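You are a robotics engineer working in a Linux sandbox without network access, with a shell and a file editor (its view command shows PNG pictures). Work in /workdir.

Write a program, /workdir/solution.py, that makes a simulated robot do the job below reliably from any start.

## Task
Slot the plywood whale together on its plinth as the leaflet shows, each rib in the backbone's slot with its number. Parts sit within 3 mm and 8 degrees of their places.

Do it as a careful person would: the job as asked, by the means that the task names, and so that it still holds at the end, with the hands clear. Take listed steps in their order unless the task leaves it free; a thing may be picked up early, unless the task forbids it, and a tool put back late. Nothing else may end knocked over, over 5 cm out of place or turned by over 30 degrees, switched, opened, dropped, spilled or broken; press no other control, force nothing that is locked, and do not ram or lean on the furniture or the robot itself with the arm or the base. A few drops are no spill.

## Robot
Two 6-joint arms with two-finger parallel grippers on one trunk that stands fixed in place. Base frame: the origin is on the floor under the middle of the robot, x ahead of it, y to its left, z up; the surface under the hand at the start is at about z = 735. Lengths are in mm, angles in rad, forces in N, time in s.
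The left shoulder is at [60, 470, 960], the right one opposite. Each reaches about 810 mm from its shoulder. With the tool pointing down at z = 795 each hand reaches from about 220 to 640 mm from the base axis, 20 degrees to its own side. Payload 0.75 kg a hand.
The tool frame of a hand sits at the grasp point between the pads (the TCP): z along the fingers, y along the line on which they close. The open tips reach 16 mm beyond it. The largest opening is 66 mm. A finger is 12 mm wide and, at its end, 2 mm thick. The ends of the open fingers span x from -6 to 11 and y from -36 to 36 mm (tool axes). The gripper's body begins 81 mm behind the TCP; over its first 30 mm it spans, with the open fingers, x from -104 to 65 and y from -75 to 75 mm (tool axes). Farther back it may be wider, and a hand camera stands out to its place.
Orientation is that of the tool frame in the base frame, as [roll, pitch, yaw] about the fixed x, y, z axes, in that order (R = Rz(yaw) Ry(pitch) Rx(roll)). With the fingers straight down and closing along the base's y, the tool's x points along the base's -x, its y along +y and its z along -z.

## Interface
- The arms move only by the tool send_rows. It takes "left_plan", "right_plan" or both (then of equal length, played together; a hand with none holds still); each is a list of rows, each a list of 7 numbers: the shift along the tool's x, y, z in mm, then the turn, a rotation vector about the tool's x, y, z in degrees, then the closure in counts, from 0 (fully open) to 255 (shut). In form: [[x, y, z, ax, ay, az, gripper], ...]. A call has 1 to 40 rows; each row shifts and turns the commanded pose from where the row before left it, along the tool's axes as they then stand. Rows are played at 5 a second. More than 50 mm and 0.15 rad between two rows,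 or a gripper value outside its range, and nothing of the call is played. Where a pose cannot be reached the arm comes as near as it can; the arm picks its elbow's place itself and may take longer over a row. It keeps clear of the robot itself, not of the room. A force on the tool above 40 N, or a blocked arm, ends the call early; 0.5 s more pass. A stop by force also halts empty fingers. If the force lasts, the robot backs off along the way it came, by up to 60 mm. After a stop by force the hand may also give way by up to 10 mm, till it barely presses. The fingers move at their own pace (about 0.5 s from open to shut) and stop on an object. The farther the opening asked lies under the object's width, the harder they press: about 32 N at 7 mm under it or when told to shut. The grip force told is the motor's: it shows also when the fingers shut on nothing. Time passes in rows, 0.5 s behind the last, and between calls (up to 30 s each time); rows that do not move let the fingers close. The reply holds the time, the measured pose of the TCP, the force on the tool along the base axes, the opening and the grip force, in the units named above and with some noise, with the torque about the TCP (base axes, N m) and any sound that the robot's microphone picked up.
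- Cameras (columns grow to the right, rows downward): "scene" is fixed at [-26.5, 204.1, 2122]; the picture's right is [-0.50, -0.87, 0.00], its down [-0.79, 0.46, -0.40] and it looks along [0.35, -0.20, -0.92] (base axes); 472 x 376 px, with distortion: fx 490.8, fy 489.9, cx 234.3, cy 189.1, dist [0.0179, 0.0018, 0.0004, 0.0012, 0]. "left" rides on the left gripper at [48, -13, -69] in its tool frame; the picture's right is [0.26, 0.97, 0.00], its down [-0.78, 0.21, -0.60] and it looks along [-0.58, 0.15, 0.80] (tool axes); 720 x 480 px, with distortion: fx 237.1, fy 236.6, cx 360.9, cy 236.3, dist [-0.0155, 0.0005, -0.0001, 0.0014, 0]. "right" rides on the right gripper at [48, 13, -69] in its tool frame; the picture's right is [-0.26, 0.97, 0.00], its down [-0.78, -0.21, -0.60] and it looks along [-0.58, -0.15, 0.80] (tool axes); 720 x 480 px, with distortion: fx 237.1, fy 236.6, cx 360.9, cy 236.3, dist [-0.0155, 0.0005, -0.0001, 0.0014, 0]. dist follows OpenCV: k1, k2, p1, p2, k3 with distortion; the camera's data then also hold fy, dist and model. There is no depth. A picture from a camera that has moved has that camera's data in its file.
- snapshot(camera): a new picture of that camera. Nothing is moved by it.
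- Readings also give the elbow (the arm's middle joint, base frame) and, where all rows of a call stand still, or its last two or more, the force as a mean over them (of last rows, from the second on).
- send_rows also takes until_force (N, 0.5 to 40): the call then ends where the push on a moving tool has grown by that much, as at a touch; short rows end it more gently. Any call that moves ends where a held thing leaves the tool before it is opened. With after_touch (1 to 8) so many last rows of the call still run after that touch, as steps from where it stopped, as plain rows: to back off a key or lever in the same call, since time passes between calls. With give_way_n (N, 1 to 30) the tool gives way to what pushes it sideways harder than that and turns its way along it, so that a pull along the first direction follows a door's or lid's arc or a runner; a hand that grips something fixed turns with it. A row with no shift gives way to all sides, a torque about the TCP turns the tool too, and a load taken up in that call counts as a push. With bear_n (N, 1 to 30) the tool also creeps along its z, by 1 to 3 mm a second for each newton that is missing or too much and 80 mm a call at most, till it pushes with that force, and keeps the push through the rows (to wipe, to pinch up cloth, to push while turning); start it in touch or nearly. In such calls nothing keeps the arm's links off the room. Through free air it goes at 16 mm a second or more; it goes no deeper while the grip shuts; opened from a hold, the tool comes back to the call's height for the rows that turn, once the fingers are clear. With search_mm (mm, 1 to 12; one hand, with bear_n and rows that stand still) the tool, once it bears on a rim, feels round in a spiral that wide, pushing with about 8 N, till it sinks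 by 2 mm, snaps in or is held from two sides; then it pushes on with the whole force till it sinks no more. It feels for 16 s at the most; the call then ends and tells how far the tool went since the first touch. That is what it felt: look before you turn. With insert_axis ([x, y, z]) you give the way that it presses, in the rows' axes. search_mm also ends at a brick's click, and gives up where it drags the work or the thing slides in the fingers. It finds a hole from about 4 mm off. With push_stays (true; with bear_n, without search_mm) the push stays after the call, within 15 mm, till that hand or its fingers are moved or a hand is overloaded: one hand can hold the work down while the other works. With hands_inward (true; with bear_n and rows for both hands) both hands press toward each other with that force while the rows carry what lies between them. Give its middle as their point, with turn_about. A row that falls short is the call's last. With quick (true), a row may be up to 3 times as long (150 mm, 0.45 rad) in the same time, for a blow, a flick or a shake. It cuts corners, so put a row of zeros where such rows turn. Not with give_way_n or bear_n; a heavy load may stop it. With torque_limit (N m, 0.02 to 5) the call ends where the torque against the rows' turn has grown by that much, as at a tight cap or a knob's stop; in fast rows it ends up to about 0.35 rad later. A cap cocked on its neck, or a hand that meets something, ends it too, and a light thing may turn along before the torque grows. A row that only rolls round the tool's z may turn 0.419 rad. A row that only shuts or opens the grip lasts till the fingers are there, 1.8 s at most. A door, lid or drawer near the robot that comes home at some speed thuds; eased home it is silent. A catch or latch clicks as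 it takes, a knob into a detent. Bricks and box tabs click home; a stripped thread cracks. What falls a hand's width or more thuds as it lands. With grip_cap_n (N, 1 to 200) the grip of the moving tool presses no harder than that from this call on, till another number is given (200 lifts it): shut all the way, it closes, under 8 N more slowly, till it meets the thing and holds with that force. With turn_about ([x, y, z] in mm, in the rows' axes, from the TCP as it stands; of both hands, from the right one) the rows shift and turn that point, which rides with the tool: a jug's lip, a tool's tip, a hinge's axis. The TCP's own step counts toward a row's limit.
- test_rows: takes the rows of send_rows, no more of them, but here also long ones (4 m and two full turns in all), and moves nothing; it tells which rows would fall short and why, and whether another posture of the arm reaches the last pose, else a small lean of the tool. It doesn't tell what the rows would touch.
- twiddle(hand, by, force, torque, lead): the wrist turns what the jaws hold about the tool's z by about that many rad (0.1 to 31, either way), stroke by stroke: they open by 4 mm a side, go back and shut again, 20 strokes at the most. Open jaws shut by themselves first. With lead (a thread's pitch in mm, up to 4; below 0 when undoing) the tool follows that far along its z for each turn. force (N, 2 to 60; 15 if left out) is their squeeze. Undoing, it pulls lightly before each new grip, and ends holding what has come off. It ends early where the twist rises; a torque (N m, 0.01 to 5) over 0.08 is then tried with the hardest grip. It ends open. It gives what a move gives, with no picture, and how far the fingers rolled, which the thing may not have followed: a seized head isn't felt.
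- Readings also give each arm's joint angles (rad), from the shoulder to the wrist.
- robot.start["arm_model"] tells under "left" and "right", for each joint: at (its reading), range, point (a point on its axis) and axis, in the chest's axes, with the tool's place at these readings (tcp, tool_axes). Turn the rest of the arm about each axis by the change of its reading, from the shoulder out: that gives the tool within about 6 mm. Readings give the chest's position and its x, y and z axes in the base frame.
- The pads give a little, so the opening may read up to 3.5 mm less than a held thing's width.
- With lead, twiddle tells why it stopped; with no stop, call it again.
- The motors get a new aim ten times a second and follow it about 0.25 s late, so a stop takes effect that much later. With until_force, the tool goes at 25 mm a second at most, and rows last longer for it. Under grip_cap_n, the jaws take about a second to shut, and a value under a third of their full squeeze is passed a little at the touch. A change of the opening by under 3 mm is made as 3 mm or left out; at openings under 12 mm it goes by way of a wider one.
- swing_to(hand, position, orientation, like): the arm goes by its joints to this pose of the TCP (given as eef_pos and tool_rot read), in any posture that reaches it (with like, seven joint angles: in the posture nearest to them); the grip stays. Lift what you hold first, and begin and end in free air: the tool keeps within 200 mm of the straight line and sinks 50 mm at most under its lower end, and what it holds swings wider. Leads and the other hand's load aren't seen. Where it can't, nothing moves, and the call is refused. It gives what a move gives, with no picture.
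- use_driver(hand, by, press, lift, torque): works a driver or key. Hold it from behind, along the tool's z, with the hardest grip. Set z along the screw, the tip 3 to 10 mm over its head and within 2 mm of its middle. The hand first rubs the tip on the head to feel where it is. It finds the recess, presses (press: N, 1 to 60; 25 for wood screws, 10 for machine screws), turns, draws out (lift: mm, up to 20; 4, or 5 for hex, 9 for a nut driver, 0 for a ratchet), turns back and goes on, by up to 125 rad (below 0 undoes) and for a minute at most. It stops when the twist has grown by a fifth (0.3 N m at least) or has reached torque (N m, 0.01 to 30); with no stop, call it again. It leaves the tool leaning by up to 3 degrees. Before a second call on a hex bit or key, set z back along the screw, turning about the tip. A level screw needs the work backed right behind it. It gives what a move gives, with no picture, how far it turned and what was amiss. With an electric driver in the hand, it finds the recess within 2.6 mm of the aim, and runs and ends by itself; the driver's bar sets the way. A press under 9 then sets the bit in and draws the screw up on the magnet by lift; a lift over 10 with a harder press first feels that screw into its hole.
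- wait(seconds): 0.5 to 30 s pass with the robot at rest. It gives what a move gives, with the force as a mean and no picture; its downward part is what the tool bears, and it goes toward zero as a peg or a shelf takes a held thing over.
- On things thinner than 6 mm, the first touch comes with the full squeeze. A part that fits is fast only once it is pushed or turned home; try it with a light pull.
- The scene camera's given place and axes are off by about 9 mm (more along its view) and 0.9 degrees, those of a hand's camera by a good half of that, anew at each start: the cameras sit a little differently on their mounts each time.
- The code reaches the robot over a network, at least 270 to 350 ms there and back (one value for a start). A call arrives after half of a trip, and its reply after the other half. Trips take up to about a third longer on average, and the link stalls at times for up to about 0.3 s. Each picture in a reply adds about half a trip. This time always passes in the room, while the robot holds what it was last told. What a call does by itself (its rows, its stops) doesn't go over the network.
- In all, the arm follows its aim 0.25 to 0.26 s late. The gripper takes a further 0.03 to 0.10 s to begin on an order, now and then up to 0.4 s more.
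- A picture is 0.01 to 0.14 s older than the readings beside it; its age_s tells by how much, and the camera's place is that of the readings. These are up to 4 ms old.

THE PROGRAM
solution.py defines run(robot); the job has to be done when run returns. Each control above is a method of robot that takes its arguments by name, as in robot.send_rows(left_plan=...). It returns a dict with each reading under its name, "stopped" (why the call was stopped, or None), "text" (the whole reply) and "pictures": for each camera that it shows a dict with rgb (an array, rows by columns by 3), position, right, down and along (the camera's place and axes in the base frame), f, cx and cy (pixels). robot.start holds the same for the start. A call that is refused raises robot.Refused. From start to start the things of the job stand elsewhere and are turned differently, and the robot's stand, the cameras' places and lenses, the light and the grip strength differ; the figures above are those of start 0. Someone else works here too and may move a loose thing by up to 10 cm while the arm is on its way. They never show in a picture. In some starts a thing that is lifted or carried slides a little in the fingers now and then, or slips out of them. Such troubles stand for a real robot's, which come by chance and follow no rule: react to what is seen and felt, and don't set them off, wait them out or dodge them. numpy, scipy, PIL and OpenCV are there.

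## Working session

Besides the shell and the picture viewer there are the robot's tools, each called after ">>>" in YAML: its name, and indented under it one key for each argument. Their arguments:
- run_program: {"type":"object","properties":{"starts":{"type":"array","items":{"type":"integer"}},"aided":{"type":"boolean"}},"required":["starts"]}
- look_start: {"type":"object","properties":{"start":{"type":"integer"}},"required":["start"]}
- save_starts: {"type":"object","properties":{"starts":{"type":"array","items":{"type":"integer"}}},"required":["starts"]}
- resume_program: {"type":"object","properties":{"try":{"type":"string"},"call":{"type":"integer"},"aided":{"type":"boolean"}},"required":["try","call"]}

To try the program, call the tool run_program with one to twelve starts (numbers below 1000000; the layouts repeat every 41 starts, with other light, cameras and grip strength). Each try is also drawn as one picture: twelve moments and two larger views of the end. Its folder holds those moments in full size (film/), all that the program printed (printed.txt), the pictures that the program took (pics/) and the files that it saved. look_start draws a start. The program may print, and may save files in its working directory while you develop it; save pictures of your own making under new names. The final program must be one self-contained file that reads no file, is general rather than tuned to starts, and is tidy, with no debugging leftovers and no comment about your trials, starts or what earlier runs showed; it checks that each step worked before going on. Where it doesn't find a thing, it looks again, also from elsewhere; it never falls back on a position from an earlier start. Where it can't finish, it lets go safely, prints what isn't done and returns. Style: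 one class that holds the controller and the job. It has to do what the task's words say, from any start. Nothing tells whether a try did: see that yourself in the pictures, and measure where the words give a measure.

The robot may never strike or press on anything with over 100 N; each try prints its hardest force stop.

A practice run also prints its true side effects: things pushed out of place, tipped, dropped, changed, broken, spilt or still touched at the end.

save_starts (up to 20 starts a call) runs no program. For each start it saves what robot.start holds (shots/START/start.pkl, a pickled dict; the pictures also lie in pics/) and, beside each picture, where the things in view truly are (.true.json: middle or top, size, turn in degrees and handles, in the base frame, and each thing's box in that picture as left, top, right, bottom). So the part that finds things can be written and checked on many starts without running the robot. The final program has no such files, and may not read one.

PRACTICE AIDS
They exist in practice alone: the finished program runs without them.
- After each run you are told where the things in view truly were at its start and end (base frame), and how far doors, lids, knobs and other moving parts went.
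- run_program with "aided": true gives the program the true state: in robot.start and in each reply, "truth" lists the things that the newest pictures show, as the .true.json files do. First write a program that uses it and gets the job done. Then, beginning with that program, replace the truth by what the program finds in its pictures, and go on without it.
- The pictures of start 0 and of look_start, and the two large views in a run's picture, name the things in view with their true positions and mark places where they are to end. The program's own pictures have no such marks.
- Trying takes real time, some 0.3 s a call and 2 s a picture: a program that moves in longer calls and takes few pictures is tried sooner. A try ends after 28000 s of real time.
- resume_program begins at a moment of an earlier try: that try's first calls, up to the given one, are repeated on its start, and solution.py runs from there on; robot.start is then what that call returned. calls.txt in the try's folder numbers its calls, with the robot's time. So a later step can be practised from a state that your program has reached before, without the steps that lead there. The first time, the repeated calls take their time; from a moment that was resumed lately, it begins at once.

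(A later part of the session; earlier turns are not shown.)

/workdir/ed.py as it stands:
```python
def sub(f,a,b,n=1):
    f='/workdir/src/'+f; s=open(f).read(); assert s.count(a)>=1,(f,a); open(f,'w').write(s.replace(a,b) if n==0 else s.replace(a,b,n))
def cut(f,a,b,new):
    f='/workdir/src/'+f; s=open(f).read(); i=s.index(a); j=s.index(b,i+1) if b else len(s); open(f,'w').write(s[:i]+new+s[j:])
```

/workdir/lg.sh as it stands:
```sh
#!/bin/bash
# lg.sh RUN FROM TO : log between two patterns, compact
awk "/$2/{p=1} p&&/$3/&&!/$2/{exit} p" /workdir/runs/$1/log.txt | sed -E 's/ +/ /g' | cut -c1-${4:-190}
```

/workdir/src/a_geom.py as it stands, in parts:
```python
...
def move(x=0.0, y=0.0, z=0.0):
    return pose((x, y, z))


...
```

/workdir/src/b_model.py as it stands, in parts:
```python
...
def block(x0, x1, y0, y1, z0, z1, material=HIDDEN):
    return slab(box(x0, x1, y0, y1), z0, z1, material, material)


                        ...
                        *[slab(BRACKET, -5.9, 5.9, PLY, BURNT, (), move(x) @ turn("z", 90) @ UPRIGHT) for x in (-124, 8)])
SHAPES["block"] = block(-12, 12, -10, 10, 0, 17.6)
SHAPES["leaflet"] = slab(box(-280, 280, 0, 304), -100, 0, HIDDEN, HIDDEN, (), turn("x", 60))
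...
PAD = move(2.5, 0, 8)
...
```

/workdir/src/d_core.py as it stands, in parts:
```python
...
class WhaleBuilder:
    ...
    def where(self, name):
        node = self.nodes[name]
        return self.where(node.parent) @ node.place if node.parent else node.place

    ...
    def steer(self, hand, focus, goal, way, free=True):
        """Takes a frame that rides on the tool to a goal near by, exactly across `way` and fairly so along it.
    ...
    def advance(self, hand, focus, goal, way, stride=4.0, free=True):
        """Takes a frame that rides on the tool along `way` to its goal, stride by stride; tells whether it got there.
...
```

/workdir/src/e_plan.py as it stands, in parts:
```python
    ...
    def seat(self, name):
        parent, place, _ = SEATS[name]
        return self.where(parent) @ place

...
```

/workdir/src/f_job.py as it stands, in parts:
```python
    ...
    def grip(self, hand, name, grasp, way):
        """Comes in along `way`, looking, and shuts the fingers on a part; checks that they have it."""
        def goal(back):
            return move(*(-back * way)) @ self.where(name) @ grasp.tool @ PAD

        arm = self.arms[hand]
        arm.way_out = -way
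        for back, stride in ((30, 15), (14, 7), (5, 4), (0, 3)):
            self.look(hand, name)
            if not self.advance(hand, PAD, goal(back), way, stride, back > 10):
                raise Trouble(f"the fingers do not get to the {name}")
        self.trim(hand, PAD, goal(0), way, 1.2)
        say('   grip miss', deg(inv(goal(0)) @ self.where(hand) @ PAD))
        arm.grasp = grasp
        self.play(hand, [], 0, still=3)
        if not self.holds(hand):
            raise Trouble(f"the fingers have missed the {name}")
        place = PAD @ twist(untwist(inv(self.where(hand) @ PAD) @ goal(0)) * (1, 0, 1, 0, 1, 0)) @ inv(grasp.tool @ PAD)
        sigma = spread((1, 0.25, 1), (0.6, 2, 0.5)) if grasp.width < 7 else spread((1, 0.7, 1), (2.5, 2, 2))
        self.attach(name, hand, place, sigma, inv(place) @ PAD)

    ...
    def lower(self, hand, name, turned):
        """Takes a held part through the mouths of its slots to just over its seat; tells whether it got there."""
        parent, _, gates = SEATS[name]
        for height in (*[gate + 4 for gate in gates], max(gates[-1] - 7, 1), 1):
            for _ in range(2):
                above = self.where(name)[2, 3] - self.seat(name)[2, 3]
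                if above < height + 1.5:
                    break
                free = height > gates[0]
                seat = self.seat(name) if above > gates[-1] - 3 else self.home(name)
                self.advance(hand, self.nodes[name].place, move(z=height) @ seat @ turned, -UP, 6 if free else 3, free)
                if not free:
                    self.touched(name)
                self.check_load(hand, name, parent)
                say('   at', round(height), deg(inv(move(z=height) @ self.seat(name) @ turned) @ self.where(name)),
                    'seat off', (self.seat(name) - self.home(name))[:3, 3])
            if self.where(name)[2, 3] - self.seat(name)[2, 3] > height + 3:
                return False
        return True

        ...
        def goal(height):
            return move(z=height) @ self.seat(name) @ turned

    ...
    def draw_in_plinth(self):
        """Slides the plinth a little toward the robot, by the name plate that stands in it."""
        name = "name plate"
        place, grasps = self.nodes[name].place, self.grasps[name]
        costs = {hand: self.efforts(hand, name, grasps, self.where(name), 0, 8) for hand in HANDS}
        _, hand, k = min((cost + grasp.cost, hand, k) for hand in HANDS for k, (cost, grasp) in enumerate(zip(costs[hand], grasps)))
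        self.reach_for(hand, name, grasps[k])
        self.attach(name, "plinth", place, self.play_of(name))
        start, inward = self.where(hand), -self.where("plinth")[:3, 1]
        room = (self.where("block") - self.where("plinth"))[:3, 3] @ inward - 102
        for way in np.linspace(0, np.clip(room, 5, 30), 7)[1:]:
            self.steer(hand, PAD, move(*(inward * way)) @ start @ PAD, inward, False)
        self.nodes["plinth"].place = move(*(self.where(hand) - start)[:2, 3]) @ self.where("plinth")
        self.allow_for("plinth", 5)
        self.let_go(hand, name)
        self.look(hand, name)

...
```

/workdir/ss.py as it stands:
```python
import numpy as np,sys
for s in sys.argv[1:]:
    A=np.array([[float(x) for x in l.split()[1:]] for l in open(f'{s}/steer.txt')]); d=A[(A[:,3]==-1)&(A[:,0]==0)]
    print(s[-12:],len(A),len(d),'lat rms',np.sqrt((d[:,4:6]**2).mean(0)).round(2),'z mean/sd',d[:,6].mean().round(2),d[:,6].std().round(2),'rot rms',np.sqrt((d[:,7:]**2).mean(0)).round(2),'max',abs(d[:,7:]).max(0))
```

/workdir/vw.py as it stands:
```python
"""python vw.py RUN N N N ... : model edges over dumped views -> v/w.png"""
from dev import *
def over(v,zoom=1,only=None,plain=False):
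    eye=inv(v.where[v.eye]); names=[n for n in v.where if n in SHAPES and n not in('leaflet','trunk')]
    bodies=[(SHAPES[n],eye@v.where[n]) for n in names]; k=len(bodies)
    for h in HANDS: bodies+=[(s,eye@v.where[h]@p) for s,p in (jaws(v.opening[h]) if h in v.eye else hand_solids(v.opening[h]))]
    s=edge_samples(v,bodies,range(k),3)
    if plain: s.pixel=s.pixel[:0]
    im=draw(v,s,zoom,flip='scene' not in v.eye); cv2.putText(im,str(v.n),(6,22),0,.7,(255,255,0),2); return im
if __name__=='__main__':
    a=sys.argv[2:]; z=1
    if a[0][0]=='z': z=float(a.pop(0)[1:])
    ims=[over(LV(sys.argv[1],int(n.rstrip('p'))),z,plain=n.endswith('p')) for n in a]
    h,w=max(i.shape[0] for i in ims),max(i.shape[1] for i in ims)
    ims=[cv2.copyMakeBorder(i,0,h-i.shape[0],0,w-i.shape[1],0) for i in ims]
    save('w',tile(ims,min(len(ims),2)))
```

>>> run_program:
  starts: [8,2,4,7,12,3]

```text
start 8: the program ran to its end; ended at 2595 s after 1484 calls; force stops 0; side effects: none; picture: runs/027_start8/film.png
truly, at the start (base frame, mm): slotted plinth middle [378.0, 19.0, 745.0], turned -84.0 degrees; plywood leg middle [543.0, 434.0, 782.0], turned -89.0 degrees; plywood leg middle [553.0, -313.0, 782.0], turned -84.0 degrees; blue wave middle [273.0, 429.0, 757.0], turned -89.0 degrees; teal wave middle [338.0, -335.0, 757.0], turned -84.0 degrees; black name plate middle [284.0, -340.0, 756.0], turned -84.0 degrees; beige rib middle [328.0, 384.0, 772.0], turned -89.0 degrees; blue rib middle [382.0, 385.0, 776.0], turned -89.0 degrees; white flipper rib middle [435.0, 432.0, 779.0], turned -89.0 degrees; beige rib middle [490.0, 387.0, 780.0], turned -89.0 degrees; blue rib middle [488.0, 479.0, 779.0], turned -89.0 degrees; white rib middle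 [380.0, 477.0, 778.0], turned -89.0 degrees; beige rib middle [504.0, -364.0, 775.0], turned -84.0 degrees; blue rib middle [494.0, -273.0, 772.0], turned -84.0 degrees; white rib middle [440.0, -278.0, 769.0], turned -84.0 degrees; beige rib middle [396.0, -375.0, 766.0], turned -84.0 degrees
truly, at the end (base frame, mm): slotted plinth middle [379.0, 19.0, 745.0], turned -84.0 degrees; plywood leg middle [370.0, 107.0, 786.0], turned 6.0 degrees; plywood leg middle [382.0, -13.0, 786.0], turned -174.0 degrees; blue wave middle [418.0, 101.0, 761.0], turned 96.0 degrees; teal wave middle [434.0, -54.0, 761.0], turned 96.0 degrees; black name plate middle [335.0, -46.0, 760.0], turned -84.0 degrees; beige rib middle [363.0, 166.0, 826.0], turned -173.0 degrees; blue rib middle [366.0, 143.0, 827.0], turned 7.0 degrees; white flipper rib middle [368.0, 119.0, 827.0], turned 6.0 degrees; beige rib middle [371.0, 95.0, 827.0], turned 7.0 degrees; blue rib middle [373.0, 71.0, 827.0], turned 7.0 degrees; white rib middle [376.0, 47.0, 827.0], turned 5.0 degrees; beige rib middle [378.0, 23.0, 827.0], turned -174.0 degrees; blue rib middle [381.0, -1.0, 826.0], turned -174.0 degrees; white rib middle [384.0, -24.0, 826.0], turned -174.0 degrees; beige rib middle [386.0, -49.0, 827.0], turned -174.0 degrees
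the fingers have missed the fluke
the fingers do not get to the fluke
no hand can bring the fluke to its seat
EXC Trouble('the fluke is not in its seat')

start 2: the program ran to its end; ended at 2519 s after 1499 calls; force stops 0; side effects: none; picture: runs/027_start2/film.png
truly, at the start (base frame, mm): slotted plinth middle [452.0, -46.0, 745.0], turned -92.0 degrees; plywood leg middle [558.0, 333.0, 782.0], turned -105.0 degrees; plywood leg middle [584.0, -384.0, 782.0], turned -77.0 degrees; blue wave middle [297.0, 404.0, 757.0], turned -105.0 degrees; teal wave middle [374.0, -431.0, 757.0], turned -77.0 degrees; black name plate middle [321.0, -443.0, 756.0], turned -77.0 degrees; beige rib middle [337.0, 345.0, 772.0], turned -105.0 degrees; blue rib middle [389.0, 331.0, 776.0], turned -105.0 degrees; white flipper rib middle [454.0, 361.0, 779.0], turned -105.0 degrees; beige rib middle [494.0, 302.0, 780.0], turned -105.0 degrees; blue rib middle [518.0, 391.0, 779.0], turned -105.0 degrees; white rib middle [414.0, 420.0, 778.0], turned -105.0 degrees; beige rib middle [542.0, -441.0, 775.0], turned -77.0 degrees; blue rib middle [522.0, -351.0, 772.0], turned -77.0 degrees; white rib middle [469.0, -363.0, 769.0], turned -77.0 degrees; beige rib middle [436.0, -464.0, 766.0], turned -77.0 degrees
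truly, at the end (base frame, mm): slotted plinth middle [452.0, -46.0, 745.0], turned -92.0 degrees; plywood leg middle [455.0, 42.0, 786.0], turned -2.0 degrees; plywood leg middle [451.0, -78.0, 786.0], turned 178.0 degrees; blue wave middle [501.0, 30.0, 761.0], turned -92.0 degrees; teal wave middle [496.0, -125.0, 761.0], turned -92.0 degrees; black name plate middle [400.0, -105.0, 760.0], turned -92.0 degrees; beige rib middle [457.0, 102.0, 826.0], turned 178.0 degrees; blue rib middle [456.0, 78.0, 827.0], turned 178.0 degrees; white flipper rib middle [455.0, 54.0, 827.0], turned -4.0 degrees; beige rib middle [455.0, 30.0, 827.0], turned -2.0 degrees; blue rib middle [454.0, 6.0, 827.0], turned 177.0 degrees; white rib middle [453.0, -18.0, 827.0], turned -2.0 degrees; beige rib middle [452.0, -42.0, 827.0], turned -2.0 degrees; blue rib middle [451.0, -66.0, 826.0], turned 178.0 degrees; white rib middle [451.0, -90.0, 826.0], turned 178.0 degrees; beige rib middle [450.0, -114.0, 827.0], turned 178.0 degrees

start 4: the program ran to its end; ended at 2727 s after 1679 calls; force stops 0; side effects: none; picture: runs/027_start4/film.png
truly, at the start (base frame, mm): slotted plinth middle [532.0, 50.0, 745.0], turned -87.0 degrees; plywood leg middle [702.0, 447.0, 782.0], turned -86.0 degrees; plywood leg middle [671.0, -290.0, 782.0], turned -93.0 degrees; blue wave middle [432.0, 428.0, 757.0], turned -86.0 degrees; teal wave middle [456.0, -281.0, 757.0], turned -93.0 degrees; black name plate middle [402.0, -279.0, 756.0], turned -93.0 degrees; beige rib middle [489.0, 386.0, 772.0], turned -86.0 degrees; blue rib middle [543.0, 390.0, 776.0], turned -86.0 degrees; white flipper rib middle [594.0, 439.0, 779.0], turned -86.0 degrees;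 beige rib middle [651.0, 397.0, 780.0], turned -86.0 degrees; blue rib middle [645.0, 489.0, 779.0], turned -86.0 degrees; white rib middle [537.0, 482.0, 778.0], turned -86.0 degrees; beige rib middle [615.0, -334.0, 775.0], turned -93.0 degrees; blue rib middle [619.0, -242.0, 772.0], turned -93.0 degrees; white rib middle [565.0, -240.0, 769.0], turned -93.0 degrees; beige rib middle [508.0, -329.0, 766.0], turned -93.0 degrees
truly, at the end (base frame, mm): slotted plinth middle [522.0, 45.0, 745.0], turned -87.0 degrees; plywood leg middle [523.0, 13.0, 786.0], turned 3.0 degrees; blue wave middle [565.0, 125.0, 761.0], turned 93.0 degrees; teal wave middle [572.0, -31.0, 761.0], turned -87.0 degrees; black name plate middle [474.0, -18.0, 760.0], turned -87.0 degrees; beige rib middle [515.0, 193.0, 826.0], turned 3.0 degrees; blue rib middle [516.0, 169.0, 827.0], turned -177.0 degrees; white flipper rib middle [518.0, 145.0, 827.0], turned 3.0 degrees; beige rib middle [519.0, 121.0, 827.0], turned 3.0 degrees; blue rib middle [520.0, 97.0, 827.0], turned 3.0 degrees; white rib middle [521.0, 73.0, 827.0], turned 3.0 degrees; beige rib middle [522.0, 49.0, 827.0], turned -177.0 degrees; blue rib middle [523.0, 25.0, 826.0], turned -175.0 degrees; white rib middle [524.0, 1.0, 826.0], turned -177.0 degrees; beige rib middle [525.0, -23.0, 827.0], turned -177.0 degrees; blue rib middle [526.0, -47.0, 828.0], turned -177.0 degrees
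the fingers do not get to the rib 4

start 7: the program ran to its end; ended at 2195 s after 1250 calls; force stops 0; side effects: whale rib on the floor; picture: runs/027_start7/film.png
truly, at the start (base frame, mm): slotted plinth middle [520.0, 147.0, 745.0], turned -88.0 degrees; plywood leg middle [742.0, 491.0, 782.0], turned -86.0 degrees; plywood leg middle [713.0, -288.0, 782.0], turned -97.0 degrees; blue wave middle [473.0, 471.0, 757.0], turned -86.0 degrees; teal wave middle [499.0, -263.0, 757.0], turned -97.0 degrees; black name plate middle [445.0, -256.0, 756.0], turned -97.0 degrees; beige rib middle [530.0, 429.0, 772.0], turned -86.0 degrees; blue rib middle [584.0, 433.0, 776.0], turned -86.0 degrees; white flipper rib middle [635.0, 483.0, 779.0], turned -86.0 degrees; beige rib middle [692.0, 441.0, 780.0], turned -86.0 degrees; blue rib middle [685.0, 532.0, 779.0], turned -86.0 degrees; white rib middle [578.0, 525.0, 778.0], turned -86.0 degrees; beige rib middle [654.0, -327.0, 775.0], turned -97.0 degrees; blue rib middle [665.0, -236.0, 772.0], turned -97.0 degrees; white rib middle [611.0, -229.0, 769.0], turned -97.0 degrees; beige rib middle [547.0, -315.0, 766.0], turned -97.0 degrees
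truly, at the end (base frame, mm): slotted plinth middle [503.0, 150.0, 745.0], turned -90.0 degrees; plywood leg middle [503.0, 238.0, 786.0], turned -180.0 degrees; plywood leg middle [503.0, 118.0, 786.0], turned 0.0 degrees; blue wave middle [549.0, 228.0, 761.0], turned 90.0 degrees; teal wave middle [550.0, 73.0, 761.0], turned 90.0 degrees; black name plate middle [453.0, 90.0, 760.0], turned -90.0 degrees; beige rib middle [503.0, 299.0, 826.0], turned 0.0 degrees; blue rib middle [503.0, 275.0, 827.0], turned 0.0 degrees; white flipper rib middle [503.0, 251.0, 827.0], turned 1.0 degrees; beige rib middle [503.0, 227.0, 827.0], turned 1.0 degrees; blue rib middle [503.0, 203.0, 827.0], turned 0.0 degrees; white rib middle [503.0, 179.0, 827.0], turned 180.0 degrees; beige rib middle [503.0, 155.0, 827.0], turned 0.0 degrees; white rib middle [612.0, -229.0, 769.0], turned -97.0 degrees; beige rib middle [547.0, -314.0, 766.0], turned -97.0 degrees; blue rib middle [601.0, -321.0, 763.0], turned -97.0 degrees
the right arm stopped short
the rib 8 is not where it was
the fingers do not get to the rib 8
EXC Trouble('the rib 8 is not in its seat')

start 12: the program ran to its end; ended at 1549 s after 958 calls; force stops 0; side effects: none; picture: runs/027_start12/film.png
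truly, at the start (base frame, mm): slotted plinth middle [517.0, 62.0, 745.0], turned -94.0 degrees; plywood leg middle [760.0, 480.0, 782.0], turned -91.0 degrees; plywood leg middle [712.0, -285.0, 782.0], turned -84.0 degrees; blue wave middle [490.0, 483.0, 757.0], turned -91.0 degrees; teal wave middle [497.0, -308.0, 757.0], turned -84.0 degrees; black name plate middle [443.0, -313.0, 756.0], turned -84.0 degrees; beige rib middle [543.0, 436.0, 772.0], turned -91.0 degrees; blue rib middle [597.0, 436.0, 776.0], turned -91.0 degrees; white flipper rib middle [652.0, 481.0, 779.0], turned -91.0 degrees; beige rib middle [705.0, 434.0, 780.0], turned -91.0 degrees; blue rib middle [706.0, 526.0, 779.0], turned -91.0 degrees; white rib middle [598.0, 528.0, 778.0], turned -91.0 degrees; beige rib middle [663.0, -336.0, 775.0], turned -84.0 degrees; blue rib middle [653.0, -245.0, 772.0], turned -84.0 degrees; white rib middle [599.0, -250.0, 769.0], turned -84.0 degrees; beige rib middle [556.0, -348.0, 766.0], turned -84.0 degrees
truly, at the end (base frame, mm): slotted plinth middle [512.0, 59.0, 745.0], turned -94.0 degrees; plywood leg middle [519.0, 147.0, 786.0], turned 176.0 degrees; plywood leg middle [510.0, 27.0, 786.0], turned -4.0 degrees; blue wave middle [565.0, 133.0, 761.0], turned -94.0 degrees; teal wave middle [553.0, -22.0, 761.0], turned -94.0 degrees; black name plate middle [458.0, 3.0, 760.0], turned -94.0 degrees; beige rib middle [524.0, 207.0, 826.0], turned -5.0 degrees; blue rib middle [523.0, 183.0, 827.0], turned 176.0 degrees; white flipper rib middle [521.0, 159.0, 827.0], turned 176.0 degrees; beige rib middle [519.0, 135.0, 827.0], turned 176.0 degrees; blue rib middle [517.0, 111.0, 827.0], turned 175.0 degrees; white rib middle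 [515.0, 87.0, 827.0], turned 175.0 degrees; beige rib middle [704.0, -351.0, 754.0], turned -104.0 degrees; blue rib middle [653.0, -245.0, 772.0], turned -84.0 degrees; white rib middle [599.0, -250.0, 769.0], turned -84.0 degrees; beige rib middle [556.0, -348.0, 766.0], turned -84.0 degrees
the right arm stopped short
the rib 7 is not where it was
the rib 7 is not where it was
EXC Trouble('the rib 7 is not in its seat')

start 3: the program ran to its end; ended at 51 s after 22 calls; force stops 0; side effects: none; picture: runs/027_start3/film.png
truly, at the start (base frame, mm): slotted plinth middle [485.0, -2.0, 745.0], turned -99.0 degrees; plywood leg middle [662.0, 321.0, 782.0], turned -90.0 degrees; plywood leg middle [697.0, -462.0, 782.0], turned -117.0 degrees; blue wave middle [392.0, 319.0, 757.0], turned -90.0 degrees; teal wave middle [505.0, -364.0, 757.0], turned -117.0 degrees; black name plate middle [457.0, -339.0, 756.0], turned -117.0 degrees; beige rib middle [447.0, 274.0, 772.0], turned -90.0 degrees; blue rib middle [501.0, 274.0, 776.0], turned -90.0 degrees; white flipper rib middle [554.0, 321.0, 779.0], turned -90.0 degrees; beige rib middle [609.0, 275.0, 780.0], turned -90.0 degrees; blue rib middle [608.0, 367.0, 779.0], turned -90.0 degrees; white rib middle [500.0, 366.0, 778.0], turned -90.0 degrees; beige rib middle [628.0, -479.0, 775.0], turned -117.0 degrees; blue rib middle [670.0, -397.0, 772.0], turned -117.0 degrees; white rib middle [622.0, -372.0, 769.0], turned -117.0 degrees; beige rib middle [532.0, -429.0, 766.0], turned -117.0 degrees
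truly, at the end (base frame, mm): slotted plinth middle [485.0, -2.0, 745.0], turned -99.0 degrees; plywood leg middle [662.0, 321.0, 782.0], turned -90.0 degrees; plywood leg middle [697.0, -462.0, 782.0], turned -117.0 degrees; blue wave middle [392.0, 319.0, 757.0], turned -90.0 degrees; teal wave middle [505.0, -364.0, 757.0], turned -117.0 degrees; black name plate middle [457.0, -339.0, 756.0], turned -117.0 degrees; beige rib middle [447.0, 274.0, 772.0], turned -90.0 degrees; blue rib middle [501.0, 274.0, 776.0], turned -90.0 degrees; white flipper rib middle [554.0, 321.0, 779.0], turned -90.0 degrees; beige rib middle [609.0, 275.0, 780.0], turned -90.0 degrees; blue rib middle [608.0, 367.0, 779.0], turned -90.0 degrees; beige rib middle [628.0, -479.0, 775.0], turned -117.0 degrees; blue rib middle [670.0, -397.0, 772.0], turned -117.0 degrees; white rib middle [622.0, -372.0, 769.0], turned -117.0 degrees; beige rib middle [532.0, -429.0, 766.0], turned -117.0 degrees; blue rib middle [580.0, -454.0, 763.0], turned -117.0 degrees
EXC Lost('the plinth is not where it was')
```

```bash
cd /workdir && export OMP_NUM_THREADS=1 && python - <<'E'
from ed import *
f='f_job.py'
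sub(f,'''            if self.where(name)[2, 3] - self.seat(name)[2, 3] > height + 3:
                return False
''','''            if self.where(name)[2, 3] - self.seat(name)[2, 3] > max(height + 3, gates[-1] - 5.5):
                return False
''')
sub(f,'''to just over its seat; tells whether it got there."""''','''toward its seat; tells whether it is well inside."""''')
sub(f,'''        for way in np.linspace(0, np.clip(room, 5, 30), 7)[1:]:
            self.steer(hand, PAD, move(*(inward * way)) @ start @ PAD, inward, False)
''','''        for aim in range(5, 65, 5):
            self.steer(hand, PAD, move(*(inward * aim)) @ start @ PAD, inward, False)
            if (self.where(hand) - start)[:3, 3] @ inward > min(room, 30):
                break
''')
sub(f,'''            if not self.advance(hand, PAD, goal(back), way, stride, back > 10):
                raise''','''            self.advance(hand, PAD, goal(back), way, stride, back > 10)
            if (goal(back) - self.where(hand) @ PAD)[:3, 3] @ way > 2.2 + back / 4:
                raise''')
sub('b_model.py','block(-12, 12, -10, 10, 0, 17.6)','block(-32, 32, -11, 11, 0, 17.6)')
E
cat > sm.sh <<'E'
#!/bin/bash
# sm.sh RUN : one line per part
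awk '/^=====/{if(l)print l; n=gsub(/\(.(left|right)/,"&"); s=$0; sub(/ \[.*/,"",s); l=s" x"n; tries=0} /> back_off/{tries++} /^   at/{l=l" "$2} /!!/{l=l" | "$0} /^   placed/{p=$0; gsub(/ +/," ",p); sub(/backbone.*/,"",p); l=l p} /steadying False/{l=l" NOSTEADY"} END{print l}' /workdir/runs/$1/log.txt | cut -c7-${2:-200}
E
chmod +x sm.sh; for s in 2 4; do ./sm.sh 027_start$s; done; python ss.py runs/027_start*
```

```text
name plate x1 16 5 1 placed [ 0.1 0.02 -0.44 -0.07 0.3 -0.06] 
teal wave x1 16 5 1 placed [-0.13 0.04 -0.78 -0.24 -0.09 0.05] 
blue wave x1 16 5 1 placed [-0.15 -0.02 -0.31 -0.39 -0.33 0.01] 
front leg x1 16 5 1 placed [-0.05 -0.1 -0.24 0.55 0.16 -0.15] 
hind leg x1 16 5 1 placed [-0. -0.01 -0.15 0.01 -0.05 0.03] 
backbone x1 26 12 1 placed [ 1.08 0.14 -0.63 -0.06 0.16 -0.14] 
rib 1 x1 52 35 21 10 1 placed [-0.12 -0.08 -0.57 0. -0.44 -0.11] 
rib 2 x1 55 38 21 10 1 placed [-0.06 -0.04 -0.23 0.17 -0.21 0.15] 
rib 3 x1 58 41 21 10 1 placed [ 0.06 0.04 -0.64 0.23 -0.12 0.26] 
rib 4 x1 59 42 21 10 1 placed [-0.01 -0.07 -0.89 1.71 0.16 -0.08] 
rib 5 x1 58 41 21 10 1 placed [-0.01 -0.11 -0.33 -0.06 0.04 -0.01] 
rib 6 x1 56 40 21 10 1 placed [ 0.02 0.02 -0.23 0.49 0.09 0.02] 
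rib 7 x1 54 38 21 10 1 placed [-0. -0.04 -0.35 0.42 0.03 0.06] 
rib 8 x1 52 35 21 10 1 placed [-0.06 -0.07 0.12 -0.24 -0.17 0.01] 
rib 9 x1 49 32 21 10 1 placed [-0.07 -0.04 -0.4 -0.26 -0.11 -0.02] 
rib 10 x1 43 29 18 7 1 placed [-0.02 0.04 0.63 0.04 0.33 0.07] 
rib 11 x1 39 26 16 6 1 placed [-0.13 -0.06 -0.77 0.07 0.05 -0.04] 
rib 12 x1 35 24 15 4 1 placed [ 0.03 -0.15 -0.74 0.12 -0.25 -0.01] 
fluke x1 18 7 1 placed [ 0.02 0.08 -0.44 0.13 -0.11 0.08] 
spout x1 34 19 8 1 placed [-0.08 -0.02 0.43 0.43 0.07 -0.05] 
name plate x1 16 5 1 placed [ 0.01 0.03 0.28 0.08 -0.1 0.06] 
teal wave x1 16 5 1 placed [ 0.02 0.01 -0.1 0.11 0.11 0.01] 
blue wave x1 16 5 1 placed [ 0.26 0.05 -0.54 0.24 0.23 0.03] 
front leg x1 16 5 1 placed [-0.09 0.2 0.43 -0.14 -0.01 0.02] 
hind leg x1 16 5 1 placed [ 0.05 -0.03 -0.53 -0.12 0.12 0.07] 
backbone x1 26 12 1 placed [ 0.43 0.13 0.4 -0.03 -0. -0.14] 
rib 1 x1 52 35 21 10 1 placed [-0.07 -0.01 -0.42 0.02 -0.17 -0.1 ] 
rib 2 x1 55 38 21 10 1 placed [ 0.03 0.15 -0.01 -0.16 -0.09 -0.08] 
rib 3 x1 58 41 21 10 1 placed [ 0.04 -0.03 -0.48 0.01 -0.23 -0.2 ] 
rib 4 x1 | !! TROUBLE in grip Trouble the fingers do not get to the rib 4 | !! NOT SEATED rib 4
rib 4 x1 59 42 21 10 1 placed [ 0.03 -0.1 -0.34 0.09 0.1 -0.12] 
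rib 5 x1 58 41 21 10 1 placed [-0.09 0.08 0.04 -0.04 -0.18 -0.05] 
rib 6 x1 56 40 21 10 1 placed [ 0.11 0.09 0.23 -0.04 0.69 0.2 ] 
rib 7 x1 54 38 21 21 10 10 54 38 21 10 1 placed [ 0.08 0.01 -0.62 0.04 0.51 0.01] 
rib 8 x1 52 35 21 10 1 placed [ 0.04 -0.08 0.58 0.08 -0.64 0.73] 
rib 9 x1 49 32 32 49 32 21 10 1 placed [-0.05 -0.01 0.05 0.3 -0.27 0.03] 
rib 10 x1 43 29 18 7 1 placed [ 0.02 -0.01 0.03 0.07 -0.11 0.06] 
rib 11 x1 39 26 16 6 1 placed [ 0.03 0.03 0.67 -0.48 0.11 0.1 ] 
rib 12 x1 35 24 15 4 1 placed [ 0.03 -0.01 0.31 0.19 0.2 0.04] 
fluke x1 18 7 1 placed [ 0.25 0.31 -0.32 0.38 -0.07 -0.15] 
spout x1 34 19 8 1 placed [-0.03 -0.03 0.78 -0.02 0.07 -0.04] 
/027_start12 640 241 lat rms [0.55 0.44] z mean/sd 0.37 0.99 rot rms [0.26 0.26 0.17] max [0.77 0.64 0.52]
s/027_start2 1011 427 lat rms [0.66 0.58] z mean/sd 0.27 1.08 rot rms [0.34 0.37 0.17] max [1.04 1.14 0.62]Traceback (most recent call last):
  File "/workdir/ss.py", line 3, in <module>
    A=np.array([[float(x) for x in l.split()[1:]] for l in open(f'{s}/steer.txt')]); d=A[(A[:,3]==-1)&(A[:,0]==0)]
                                                           ~~~~^^^^^^^^^^^^^^^^^^
FileNotFoundError: [Errno 2] No such file or directory: 'runs/027_start3/steer.txt'
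```

```bash
cd /workdir && export OMP_NUM_THREADS=1 && sed -E 's/ +/ /g' runs/027_start3/log.txt | cut -c1-200 | head -50; ./lg.sh 027_start12 "===== rib 7" "NOT SEATED" 230 | head -50
```

```text
 > travel left
l t 5.8 at [ 452.8 400. 1127.1] lag [ 2 15 -8 -10 8 0] sag [ 4 1 -1 -9 4 1] F [5.5, -1.6, 3.6] op 66.0 
l t 7.5 at [ 452.6 400. 1126.9] lag [ 1 14 -7 -7 6 -4] sag [ 4 1 -1 -9 4 1] F [5.5, -0.3, 2.6] op 66.0 
 reg 0 left camera left:193/194 moved [ 2.49 -3.34 -9.7 0.18 -0.48 -0.01]
l t 10.1 at [ 452.1 399.1 1127. ] lag [ 8 13 -5 -19 7 12] sag [ 4 1 -1 -9 4 1] F [5.7, 0.2, 2.9] op 19.2 
 reg 1 left camera left:145/146 moved [-0.03 -0.03 0. -0.09 -0.03 -0.05]
 > travel left
l t 15.1 at [ 301.2 559.7 1003.1] lag [ 4 -8 -4 -2 -2 3] sag [ 2 5 3 -2 1 1] F [-0.6, -0.9, 0.7] op 19.2 
 > travel right
r t 21.3 at [ 453.2 -397.5 1122.5] lag [-17 23 -3 36 10 -27] sag [-16 8 3 31 6 -23] F [6.0, 1.3, 3.3] op 66.0 
r t 22.9 at [ 453. -397.5 1122.4] lag [-16 23 -2 33 9 -23] sag [-16 8 3 31 6 -23] F [4.4, 1.2, 2.5] op 66.0 
 reg 2 right camera right:159/159 moved [-4.78 1.11 -6.32 -0.15 -0.18 -0.21]
r t 25.3 at [ 452.7 -397.4 1122.8] lag [-17 21 -1 35 8 -28] sag [-16 8 3 31 6 -23] F [4.9, 2.1, 1.8] op 19.2 
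 reg 3 right camera right:123/123 moved [ 0.01 -0.03 -0.1 -0.07 -0.02 -0.07]
 > travel right
r t 30.2 at [ 301.4 -560.8 1000.7] lag [ -9 -6 3 13 -13 -6] sag [-8 8 9 14 -8 -8] F [-0.1, -0.1, 1.5] op 19.2 
found plinth 0.78 [517.33 -28.63 735. -0. -0. -98.5 ]
found rest 0.72 [660.8 -57.6 735. -0. -0. -91.98]
found block 0.88 [ 356.49 -104.02 735. 0. 0. -78.5 ]
found left rack 0.71 [566.35 298.89 735. -0. -0. -92.01]
found right rack 0.69 [ 605.47 -437.46 735. -0. -0. -118.51]
 > travel left 66
l t 37.7 at [472.2 74.8 909.7] lag [ 6 1 13 -20 10 6] sag [ 8 13 5 -19 7 7] F [-6.6, 7.1, 1.3] op 66.0 
 reg 5 left camera plinth:169/501 moved [ 4.42 -16.23 -35.31 -0.9 2.79 -2.17]
 reg 5 left camera plinth:170/497 moved [ 4.72 -16.19 -35.47 -0.86 2.82 -2.17]
 reg 5 left camera plinth:179/507 moved [ 6.98 -14. -38.22 -1.09 2.58 -2.27]
 > travel left 66
l t 43.0 at [499.6 61.6 874.3] lag [ 1 2 15 -21 -5 3] sag [ -1 15 7 -19 -1 2] F [-7.7, 8.6, 0.3] op 66.0 
 reg 6 left camera plinth:123/398 moved [-3.55 3.72 -1.16 0.8 0.91 0.17]
 reg 6 left camera plinth:125/399 moved [-3.99 3.67 -0.88 0.61 0.36 -0.32]
 reg 6 left camera plinth:124/397 moved [-4.05 3.62 -0.69 0.41 0.3 -0.37]
 > travel left 66
l t 48.7 at [513.5 103.4 847.8] lag [ -2 29 4 -22 -3 5] sag [ -5 15 10 -20 -4 2] F [11.7, -7.0, -3.5] op 66.0 
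 reg 7 left camera plinth:112/454 moved [ 1.23 -4.34 -2.2 -1.06 0.8 -0.39]
 reg 7 left camera plinth:111/454 moved [ 0.03 -6.89 0.93 -0.45 -0.1 -1.09]
 reg 7 left camera plinth:111/453 moved [-0.14 -7.39 1.32 0.14 -0.17 -1.11]
Traceback (most recent call last):
 File "solution.py", line 1655, in run
 try: b.build()
 ~~~~~~~^^
 File "solution.py", line 1586, in build
 self.survey()
 ~~~~~~~~~~~^^
 File "solution.py", line 1363, in survey
 self.look(hand, "plinth")
 ~~~~~~~~~^^^^^^^^^^^^^^^^
 File "solution.py", line 1630, in look
 try: return super().look(*a, **k)
 ~~~~~~~~~~~~^^^^^^^^^
 File "solution.py", line 1329, in look
===== rib 7 [('right', array([ 0. , 0. , 46.17, -114.04, 114.04, 24.24]), 53.8), ('left', array([-17.39, 0. , 24.42, 0. , 75. , 0. ]), 6.0), ('right', array([ 18.38, 0. , 47.46, -0. , -135. , -0. ]), 6.0), ('left', array([-10. , 0
 > pick right rib 7
 > travel left
l t 1417.3 at [302.3 560.2 999.7] lag [ 8 5 -4 -8 -5 3] sag [ 5 -4 4 -7 -3 4] F [6.2, 2.5, 1.0] op 13.0 
 > travel right 64.8
r t 1422.9 at [ 654. -343.1 876.9] lag [ -1 -2 6 -10 7 2] sag [-2 10 0 -9 3 2] F [-11.0, -2.1, 0.1] op 65.0 
 > grip right rib 7
 reg 169 right camera rib7:94/110 rightrack:137/137 rib8:106/113 moved [-0.09 -0.68 -0.04 0.11 -0.16 0. ]
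 > advance right 15
r t 1425.0 at [ 658.4 -343. 865.7] lag [ -1 -3 -7 -17 3 4] sag [ -1 11 -4 -14 1 3] F [2.7, 0.0, 3.0] op 65.0 
r t 1426.6 at [ 655.4 -345. 850.9] lag [ 0 -2 -11 -16 10 6] sag [ 0 9 -3 -13 6 4] F [1.0, 1.7, 2.7] op 65.0 
r t 1428.2 at [ 656.7 -344.4 835.9] lag [ 0 -3 -10 -13 8 8] sag [ -1 10 -4 -13 6 5] F [1.9, 0.0, 3.5] op 65.0 
r t 1429.6 at [ 655.8 -344.6 821. ] lag [ 0 -2 -6 -15 4 8] sag [ 0 12 -2 -14 5 5] F [-3.2, -0.7, 2.0] op 65.0 
 reg 170 right camera rib7:121/135 rightrack:98/98 rib11:50/50 rib8:139/155 moved [-0.41 0.2 -0.07 0.02 0.13 -0.02]
 > advance right 7
r t 1431.5 at [ 656.8 -344.4 814.4] lag [ 0 -1 -14 -13 14 8] sag [ 0 12 -4 -13 6 6] F [0.0, -0.4, 2.9] op 65.0 
r t 1432.9 at [ 657.2 -344.4 808.3] lag [ 1 -3 -13 -17 11 14] sag [ 0 12 -5 -14 7 8] F [2.2, 1.1, 2.8] op 65.0 
 reg 171 right camera rib7:131/139 rightrack:64/66 rib11:71/71 rib8:155/164 moved [ 0.14 0.22 0.04 -0. 0.01 0.06]
 > advance right 4
r t 1434.8 at [ 656.5 -344.3 805.4] lag [ 0 -4 -11 -16 11 13] sag [ 0 12 -5 -14 7 8] F [0.7, 1.0, 2.5] op 65.0 
r t 1436.2 at [ 656.4 -344.3 800.9] lag [ 0 -1 1 -17 9 14] sag [ 0 12 -5 -14 7 8] F [-8.9, -1.4, 1.9] op 65.0 
r t 1437.6 at [ 657.2 -344. 799.4] lag [ 0 -4 1 -16 5 13] sag [ 0 12 -5 -14 7 8] F [-4.7, -2.2, 2.5] op 65.0 
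 reg 172 right camera rib7:143/152 rightrack:55/56 rib11:98/108 rib8:116/125 moved [-0.07 -0.11 -0.14 0.01 -0.01 0. ]
 > advance right 3
r t 1439.5 at [ 657.9 -344.3 799.3] lag [ 0 -3 -9 -13 3 11] sag [ 0 12 -5 -14 7 8] F [1.4, 0.5, 1.6] op 65.0 
r t 1440.9 at [ 656.6 -344.7 796. ] lag [ 0 -4 -10 -10 10 8] sag [ 0 12 -5 -14 7 8] F [1.3, 0.1, 2.1] op 65.0 
r t 1442.3 at [ 656. -344.8 793.7] lag [ 1 -6 6 -11 5 11] sag [ 0 12 -5 -14 7 8] F [-10.6, -2.9, 1.3] op 65.0 
 grip miss [ 0.76 -0.46 -0.6 -0.22 0.01 -0.19]
r t 1443.9 at [ 656.8 -344.4 794.4] lag [ 1 -4 1 -13 7 5] sag [ 0 12 -5 -14 7 8] F [-8.0, -1.3, 2.1] op 53.5 
 > back_off right 20.5 50
r t 1445.3 at [ 657.1 -344.4 795. ] lag [ 0 11 -6 -14 9 8] sag [ 0 12 -5 -14 7 8] F [3.3, 1.1, 0.3] op 53.5 
 > advance right 6
r t 1446.9 at [ 657.1 -344.6 798.9] lag [ 0 27 1 -10 3 4] sag [ 0 12 -5 -14 7 8] F [1.8, 0.7, -4.3] op 53.0 
r t 1448.2 at [ 656.5 -344.6 802.3] lag [ 0 30 -12 -11 4 4] sag [ 0 12 -5 -14 7 8] F [13.3, 2.6, -4.2] op 53.0 
r t 1449.7 at [ 656. -345.1 806.5] lag [ 0 30 4 -9 3 2] sag [ 0 12 -5 -14 7 8] F [2.3, -0.7, -6.0] op 53.0 
r t 1451.0 at [ 655.9 -345. 811.7] lag [ 0 28 7 -8 0 1] sag [ 0 12 -5 -14 7 8] F [2.4, 0.5, -4.4] op 53.0 
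r t 1452.5 at [ 656.1 -345. 812.5] lag [ 0 29 2 -10 6 3] sag [ 0 12 -5 -14 7 8] F [2.7, 1.0, -4.6] op 53.0 
r t 1453.8 at [ 655.5 -345.3 813.8] lag [ 1 29 6 -10 4 3] sag [ 0 12 -5 -14 7 8] F [0.9, 0.4, -4.5] op 53.0 
r t 1456.1 at [ 657.6 -344.9 864.7] lag [0 0 0 0 0 0] sag [ 0 12 -5 -14 7 8] F [4.9, 0.5, 1.8] op 0.0 stopped in row 5 (right hand): the held thing left the tool; the commanded pose is now the measured one 
!! TROUBLE in back_off Trouble the right arm stopped short
 > recover rib 7
r t 1457.9 at [ 656.1 -344.6 864.1] lag [ 0 -1 2 -4 4 1] sag [ 0 12 -5 -14 7 8] F [-0.8, 0.3, 0.9] op 61.8 
 > travel right
r t 1463.2 at [ 299.7 -560.5 999.5] lag [ 11 -3 4 -12 -6 13] sag [ 12 -12 8 -14 -1 14] F [3.5, -1.1, -0.7] op 61.8 
found again plinth 0.76 [ 0. -0. 0. 0. 0. 0.]
found again rest 0.86 [-0. -3.36 -0. 0. 0. 0. ]
found again block 0.9 [-0.04 0. 0. 0. 0. -1.5 ]
found again left rack 0.7 [ 6.55 -0. 0. 0. 0. 0. ]
found again right rack 0.51 [-3.63 0. 0. 0. 0. 1.5 ]
```

```bash
cd /workdir && export OMP_NUM_THREADS=1 && ./sm.sh 027_start7 | tail -7;  ./lg.sh 027_start7 "===== rib 8" "NOT SEATED" 330 | grep -A22 -E "grip miss|=====" | grep -vE "^ > adv" | awk 'NR==1 || NR>22' | cut -c1-250 | head -24; grep -h "=====" runs/027_start{7,12,4}/log.txt | grep -E "\), \('" | sed -E 's/array|np.float64| +//g' | cut -c1-250
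```

```text
rib 4 x1 59 42 21 10 1 placed [-0.01 0.11 -0.16 0.4 0.4 0.45] 
rib 5 x1 58 41 21 10 1 placed [-0.01 0.21 -0.7 0.32 0.18 0.01] 
rib 6 x1 56 40 21 10 1 placed [-0.1 -0.07 -0.21 0.04 -0.03 -0.43] 
rib 7 x2 54 38 21 10 1 placed [-0. 0. -0.04 -0.06 -0.03 -0. ] 
rib 8 x4 | !! TROUBLE in travel Trouble the right arm stopped short | !! NOT SEATED rib 8
rib 8 x4 | !! TROUBLE in grip Lost the rib 8 is not where it was | !! NOT SEATED rib 8
rib 8 x4 | !! TROUBLE in grip Trouble the fingers do not get to the rib 8 | !! NOT SEATED rib 8
===== rib 8 [('right', array([ 0. , 0. , 43.49, -114.04, -114.04, -24.24]), 48.8), ('left', array([ 15.45, 0. , 22.66, 0. , -75. , 0. ]), 6.0), ('right', array([-11.31, 0. , 51.51, 0. , 135. , 0. ]), 6.0), ('left', array([ 13.5 , 0. , 50.18, -0. , -1
r t 2043.3 at [ 658.4 -236.1 787.4] lag [ 0 2 -7 -13 0 7] sag [ -1 16 -13 -11 8 3] F [-7.0, -2.1, 1.3] op 49.0 
 > back_off right 20.5 50
r t 2044.8 at [ 658.1 -236.2 787.4] lag [ -2 17 -16 -11 14 2] sag [ -1 16 -13 -11 8 3] F [-5.2, -1.9, 0.2] op 49.0 
r t 2046.5 at [ 658.2 -236.2 790.7] lag [ -2 33 -12 -9 12 2] sag [ -1 16 -13 -11 8 3] F [8.1, 3.8, -3.9] op 48.6 
r t 2047.9 at [ 657.3 -236.6 792.9] lag [ -2 36 -19 -10 9 2] sag [ -1 16 -13 -11 8 3] F [15.8, 8.0, -3.5] op 48.6 
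r t 2049.4 at [ 657.6 -237. 797.2] lag [-1 34 -4 -8 5 2] sag [ -1 16 -13 -11 8 3] F [-0.2, -0.2, -5.2] op 48.6 
r t 2050.8 at [ 657.1 -236.9 800.2] lag [ -1 35 -18 -10 10 3] sag [ -1 16 -13 -11 8 3] F [16.0, 7.3, -3.2] op 48.6 
r t 2052.5 at [ 657.7 -236.8 804.9] lag [-1 34 -8 -7 11 1] sag [ -1 16 -13 -11 8 3] F [-0.9, -0.8, -4.1] op 48.6 
r t 2053.9 at [ 657.9 -236.7 805.5] lag [-1 31 -3 -7 2 1] sag [ -1 16 -13 -11 8 3] F [7.5, 4.4, -3.7] op 48.6 
r t 2055.4 at [ 657.8 -236.8 806. ] lag [-1 34 -4 -7 2 1] sag [ -1 16 -13 -11 8 3] F [3.9, 1.0, -4.0] op 48.6 
r t 2056.9 at [ 657.9 -236.8 807.3] lag [-1 36 -7 -9 5 3] sag [ -1 16 -13 -11 8 3] F [2.8, 1.4, -5.4] op 48.6 
r t 2058.9 at [ 656.8 -236.1 853.9] lag [-3 36 -8 -9 13 5] sag [ -3 19 -13 -11 11 5] F [0.1, -0.2, -4.4] op 48.6 
 reg 217 right camera rightrack:365/370 rib12:36/37 rib9:55/57 rib8:115/123 moved [-0.22 -0.31 -0.12 -0.03 0.01 -0.04]
 in hand [ 1.2 -0.34 -0.65 -0.95 1.14 -0.1 ]
 > hand_over left rib 8
 > travel right
r t 2068.9 at [433.7 -16.7 964. ] lag [0 0 0 0 0 0] sag [ -3 19 -13 -11 11 5] F [-2.0, -2.4, 0.1] op 0.0 stopped in row 39 (right hand): the held thing left the tool; the commanded pose is now the measured one ['heard: thud']
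!! TROUBLE in travel Trouble the right arm stopped short
 > recover rib 8
r t 2070.8 at [433.4 -16.6 962.6] lag [ 0 0 -1 10 -7 -10] sag [ -3 19 -13 -11 11 5] F [0.0, -0.3, -1.6] op 57.4 ['heard: thud, thud']
 > travel right
=====tealwave[('right',([-2.25,0.,25.9,0.,150.,0.]),6.0),('left',([50.89,0.,25.89,-0.,-135.,-0.]),6.0)]
=====hindleg[('right',([0.,0.,76.,-97.52,97.52,45.48]),27.1),('left',([-13.52,0.,38.02,0.,105.,0.]),6.0),('right',([13.44,0.,47.84,-0.,-135.,-0.]),6.0),('left',([-10.5,0.,69.79,0.,150.,0.]),6.0)]
=====rib7[('right',([15.,0.,55.06,-173.87,-0.,46.59]),6.0),('left',([-13.44,0.,57.06,166.3,0.,68.88]),6.0)]
=====rib8[('right',([0.,0.,43.49,-114.04,-114.04,-24.24]),48.8),('left',([15.45,0.,22.66,0.,-75.,0.]),6.0),('right',([-11.31,0.,51.51,0.,135.,0.]),6.0),('left',([13.5,0.,50.18,-0.,-150.,-0.]),6.0)]
=====rib8[('right',([0.,0.,43.49,-106.65,106.65,34.65]),48.8),('left',([-15.45,0.,22.66,109.58,0.,142.8]),6.0),('right',([11.31,0.,51.51,-166.3,-0.,68.88]),6.0),('left',([-13.5,0.,50.18,173.87,0.,46.59]),6.0)]
=====rib8[('right',([0.,0.,43.49,-106.65,-106.65,-34.65]),48.8),('left',([15.45,0.,22.66,-109.58,-0.,142.8]),6.0),('right',([-11.31,0.,51.51,166.3,0.,68.88]),6.0),('left',([13.5,0.,50.18,-173.87,-0.,46.59]),6.0)]
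=====rib7[('right',([0.,0.,46.17,-114.04,114.04,24.24]),53.8),('left',([-17.39,0.,24.42,0.,75.,0.]),6.0),('right',([18.38,0.,47.46,-0.,-135.,-0.]),6.0),('left',([-10.,0.,60.94,173.87,0.,46.59]),6.0)]
=====rib7[('right',([0.,0.,46.17,-120.95,120.95,12.71]),53.8),('left',([17.39,0.,24.42,0.,-75.,0.]),6.0),('right',([-18.38,0.,47.46,0.,135.,0.]),6.0),('left',([10.,0.,60.94,-0.,-150.,-0.]),6.0)]
=====rib7[('right',([0.,0.,46.17,-114.04,114.04,24.24]),53.8),('left',([17.39,0.,24.42,-109.58,-0.,142.8]),6.0),('right',([-18.38,0.,47.46,166.3,0.,68.88]),6.0),('left',([10.,0.,60.94,-173.87,-0.,46.59]),6.0)]
```

```bash
cd /workdir && export OMP_NUM_THREADS=1 && python vw.py 027_start12 171 172 172p 174p && cp v/w.png v/w1.png && python vw.py 027_start3 4 5 6 7
```

```text
Traceback (most recent call last):
  File "/workdir/vw.py", line 13, in <module>
    ims=[over(LV(sys.argv[1],int(n.rstrip('p'))),z,plain=n.endswith('p')) for n in a]
         ~~~~^^^^^^^^^^^^^^^^^^^^^^^^^^^^^^^^^^^^^^^^^^^^^^^^^^^^^^^^^^^^
  File "/workdir/vw.py", line 7, in over
    s=edge_samples(v,bodies,range(k),3)
  File "<string>", line 661, in edge_samples
ValueError: not enough values to unpack (expected 6, got 0)
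```

```bash
cd /workdir && export OMP_NUM_THREADS=1 && python vw.py 027_start3 5 6 7 8 && echo ok
```

```text
ok
```

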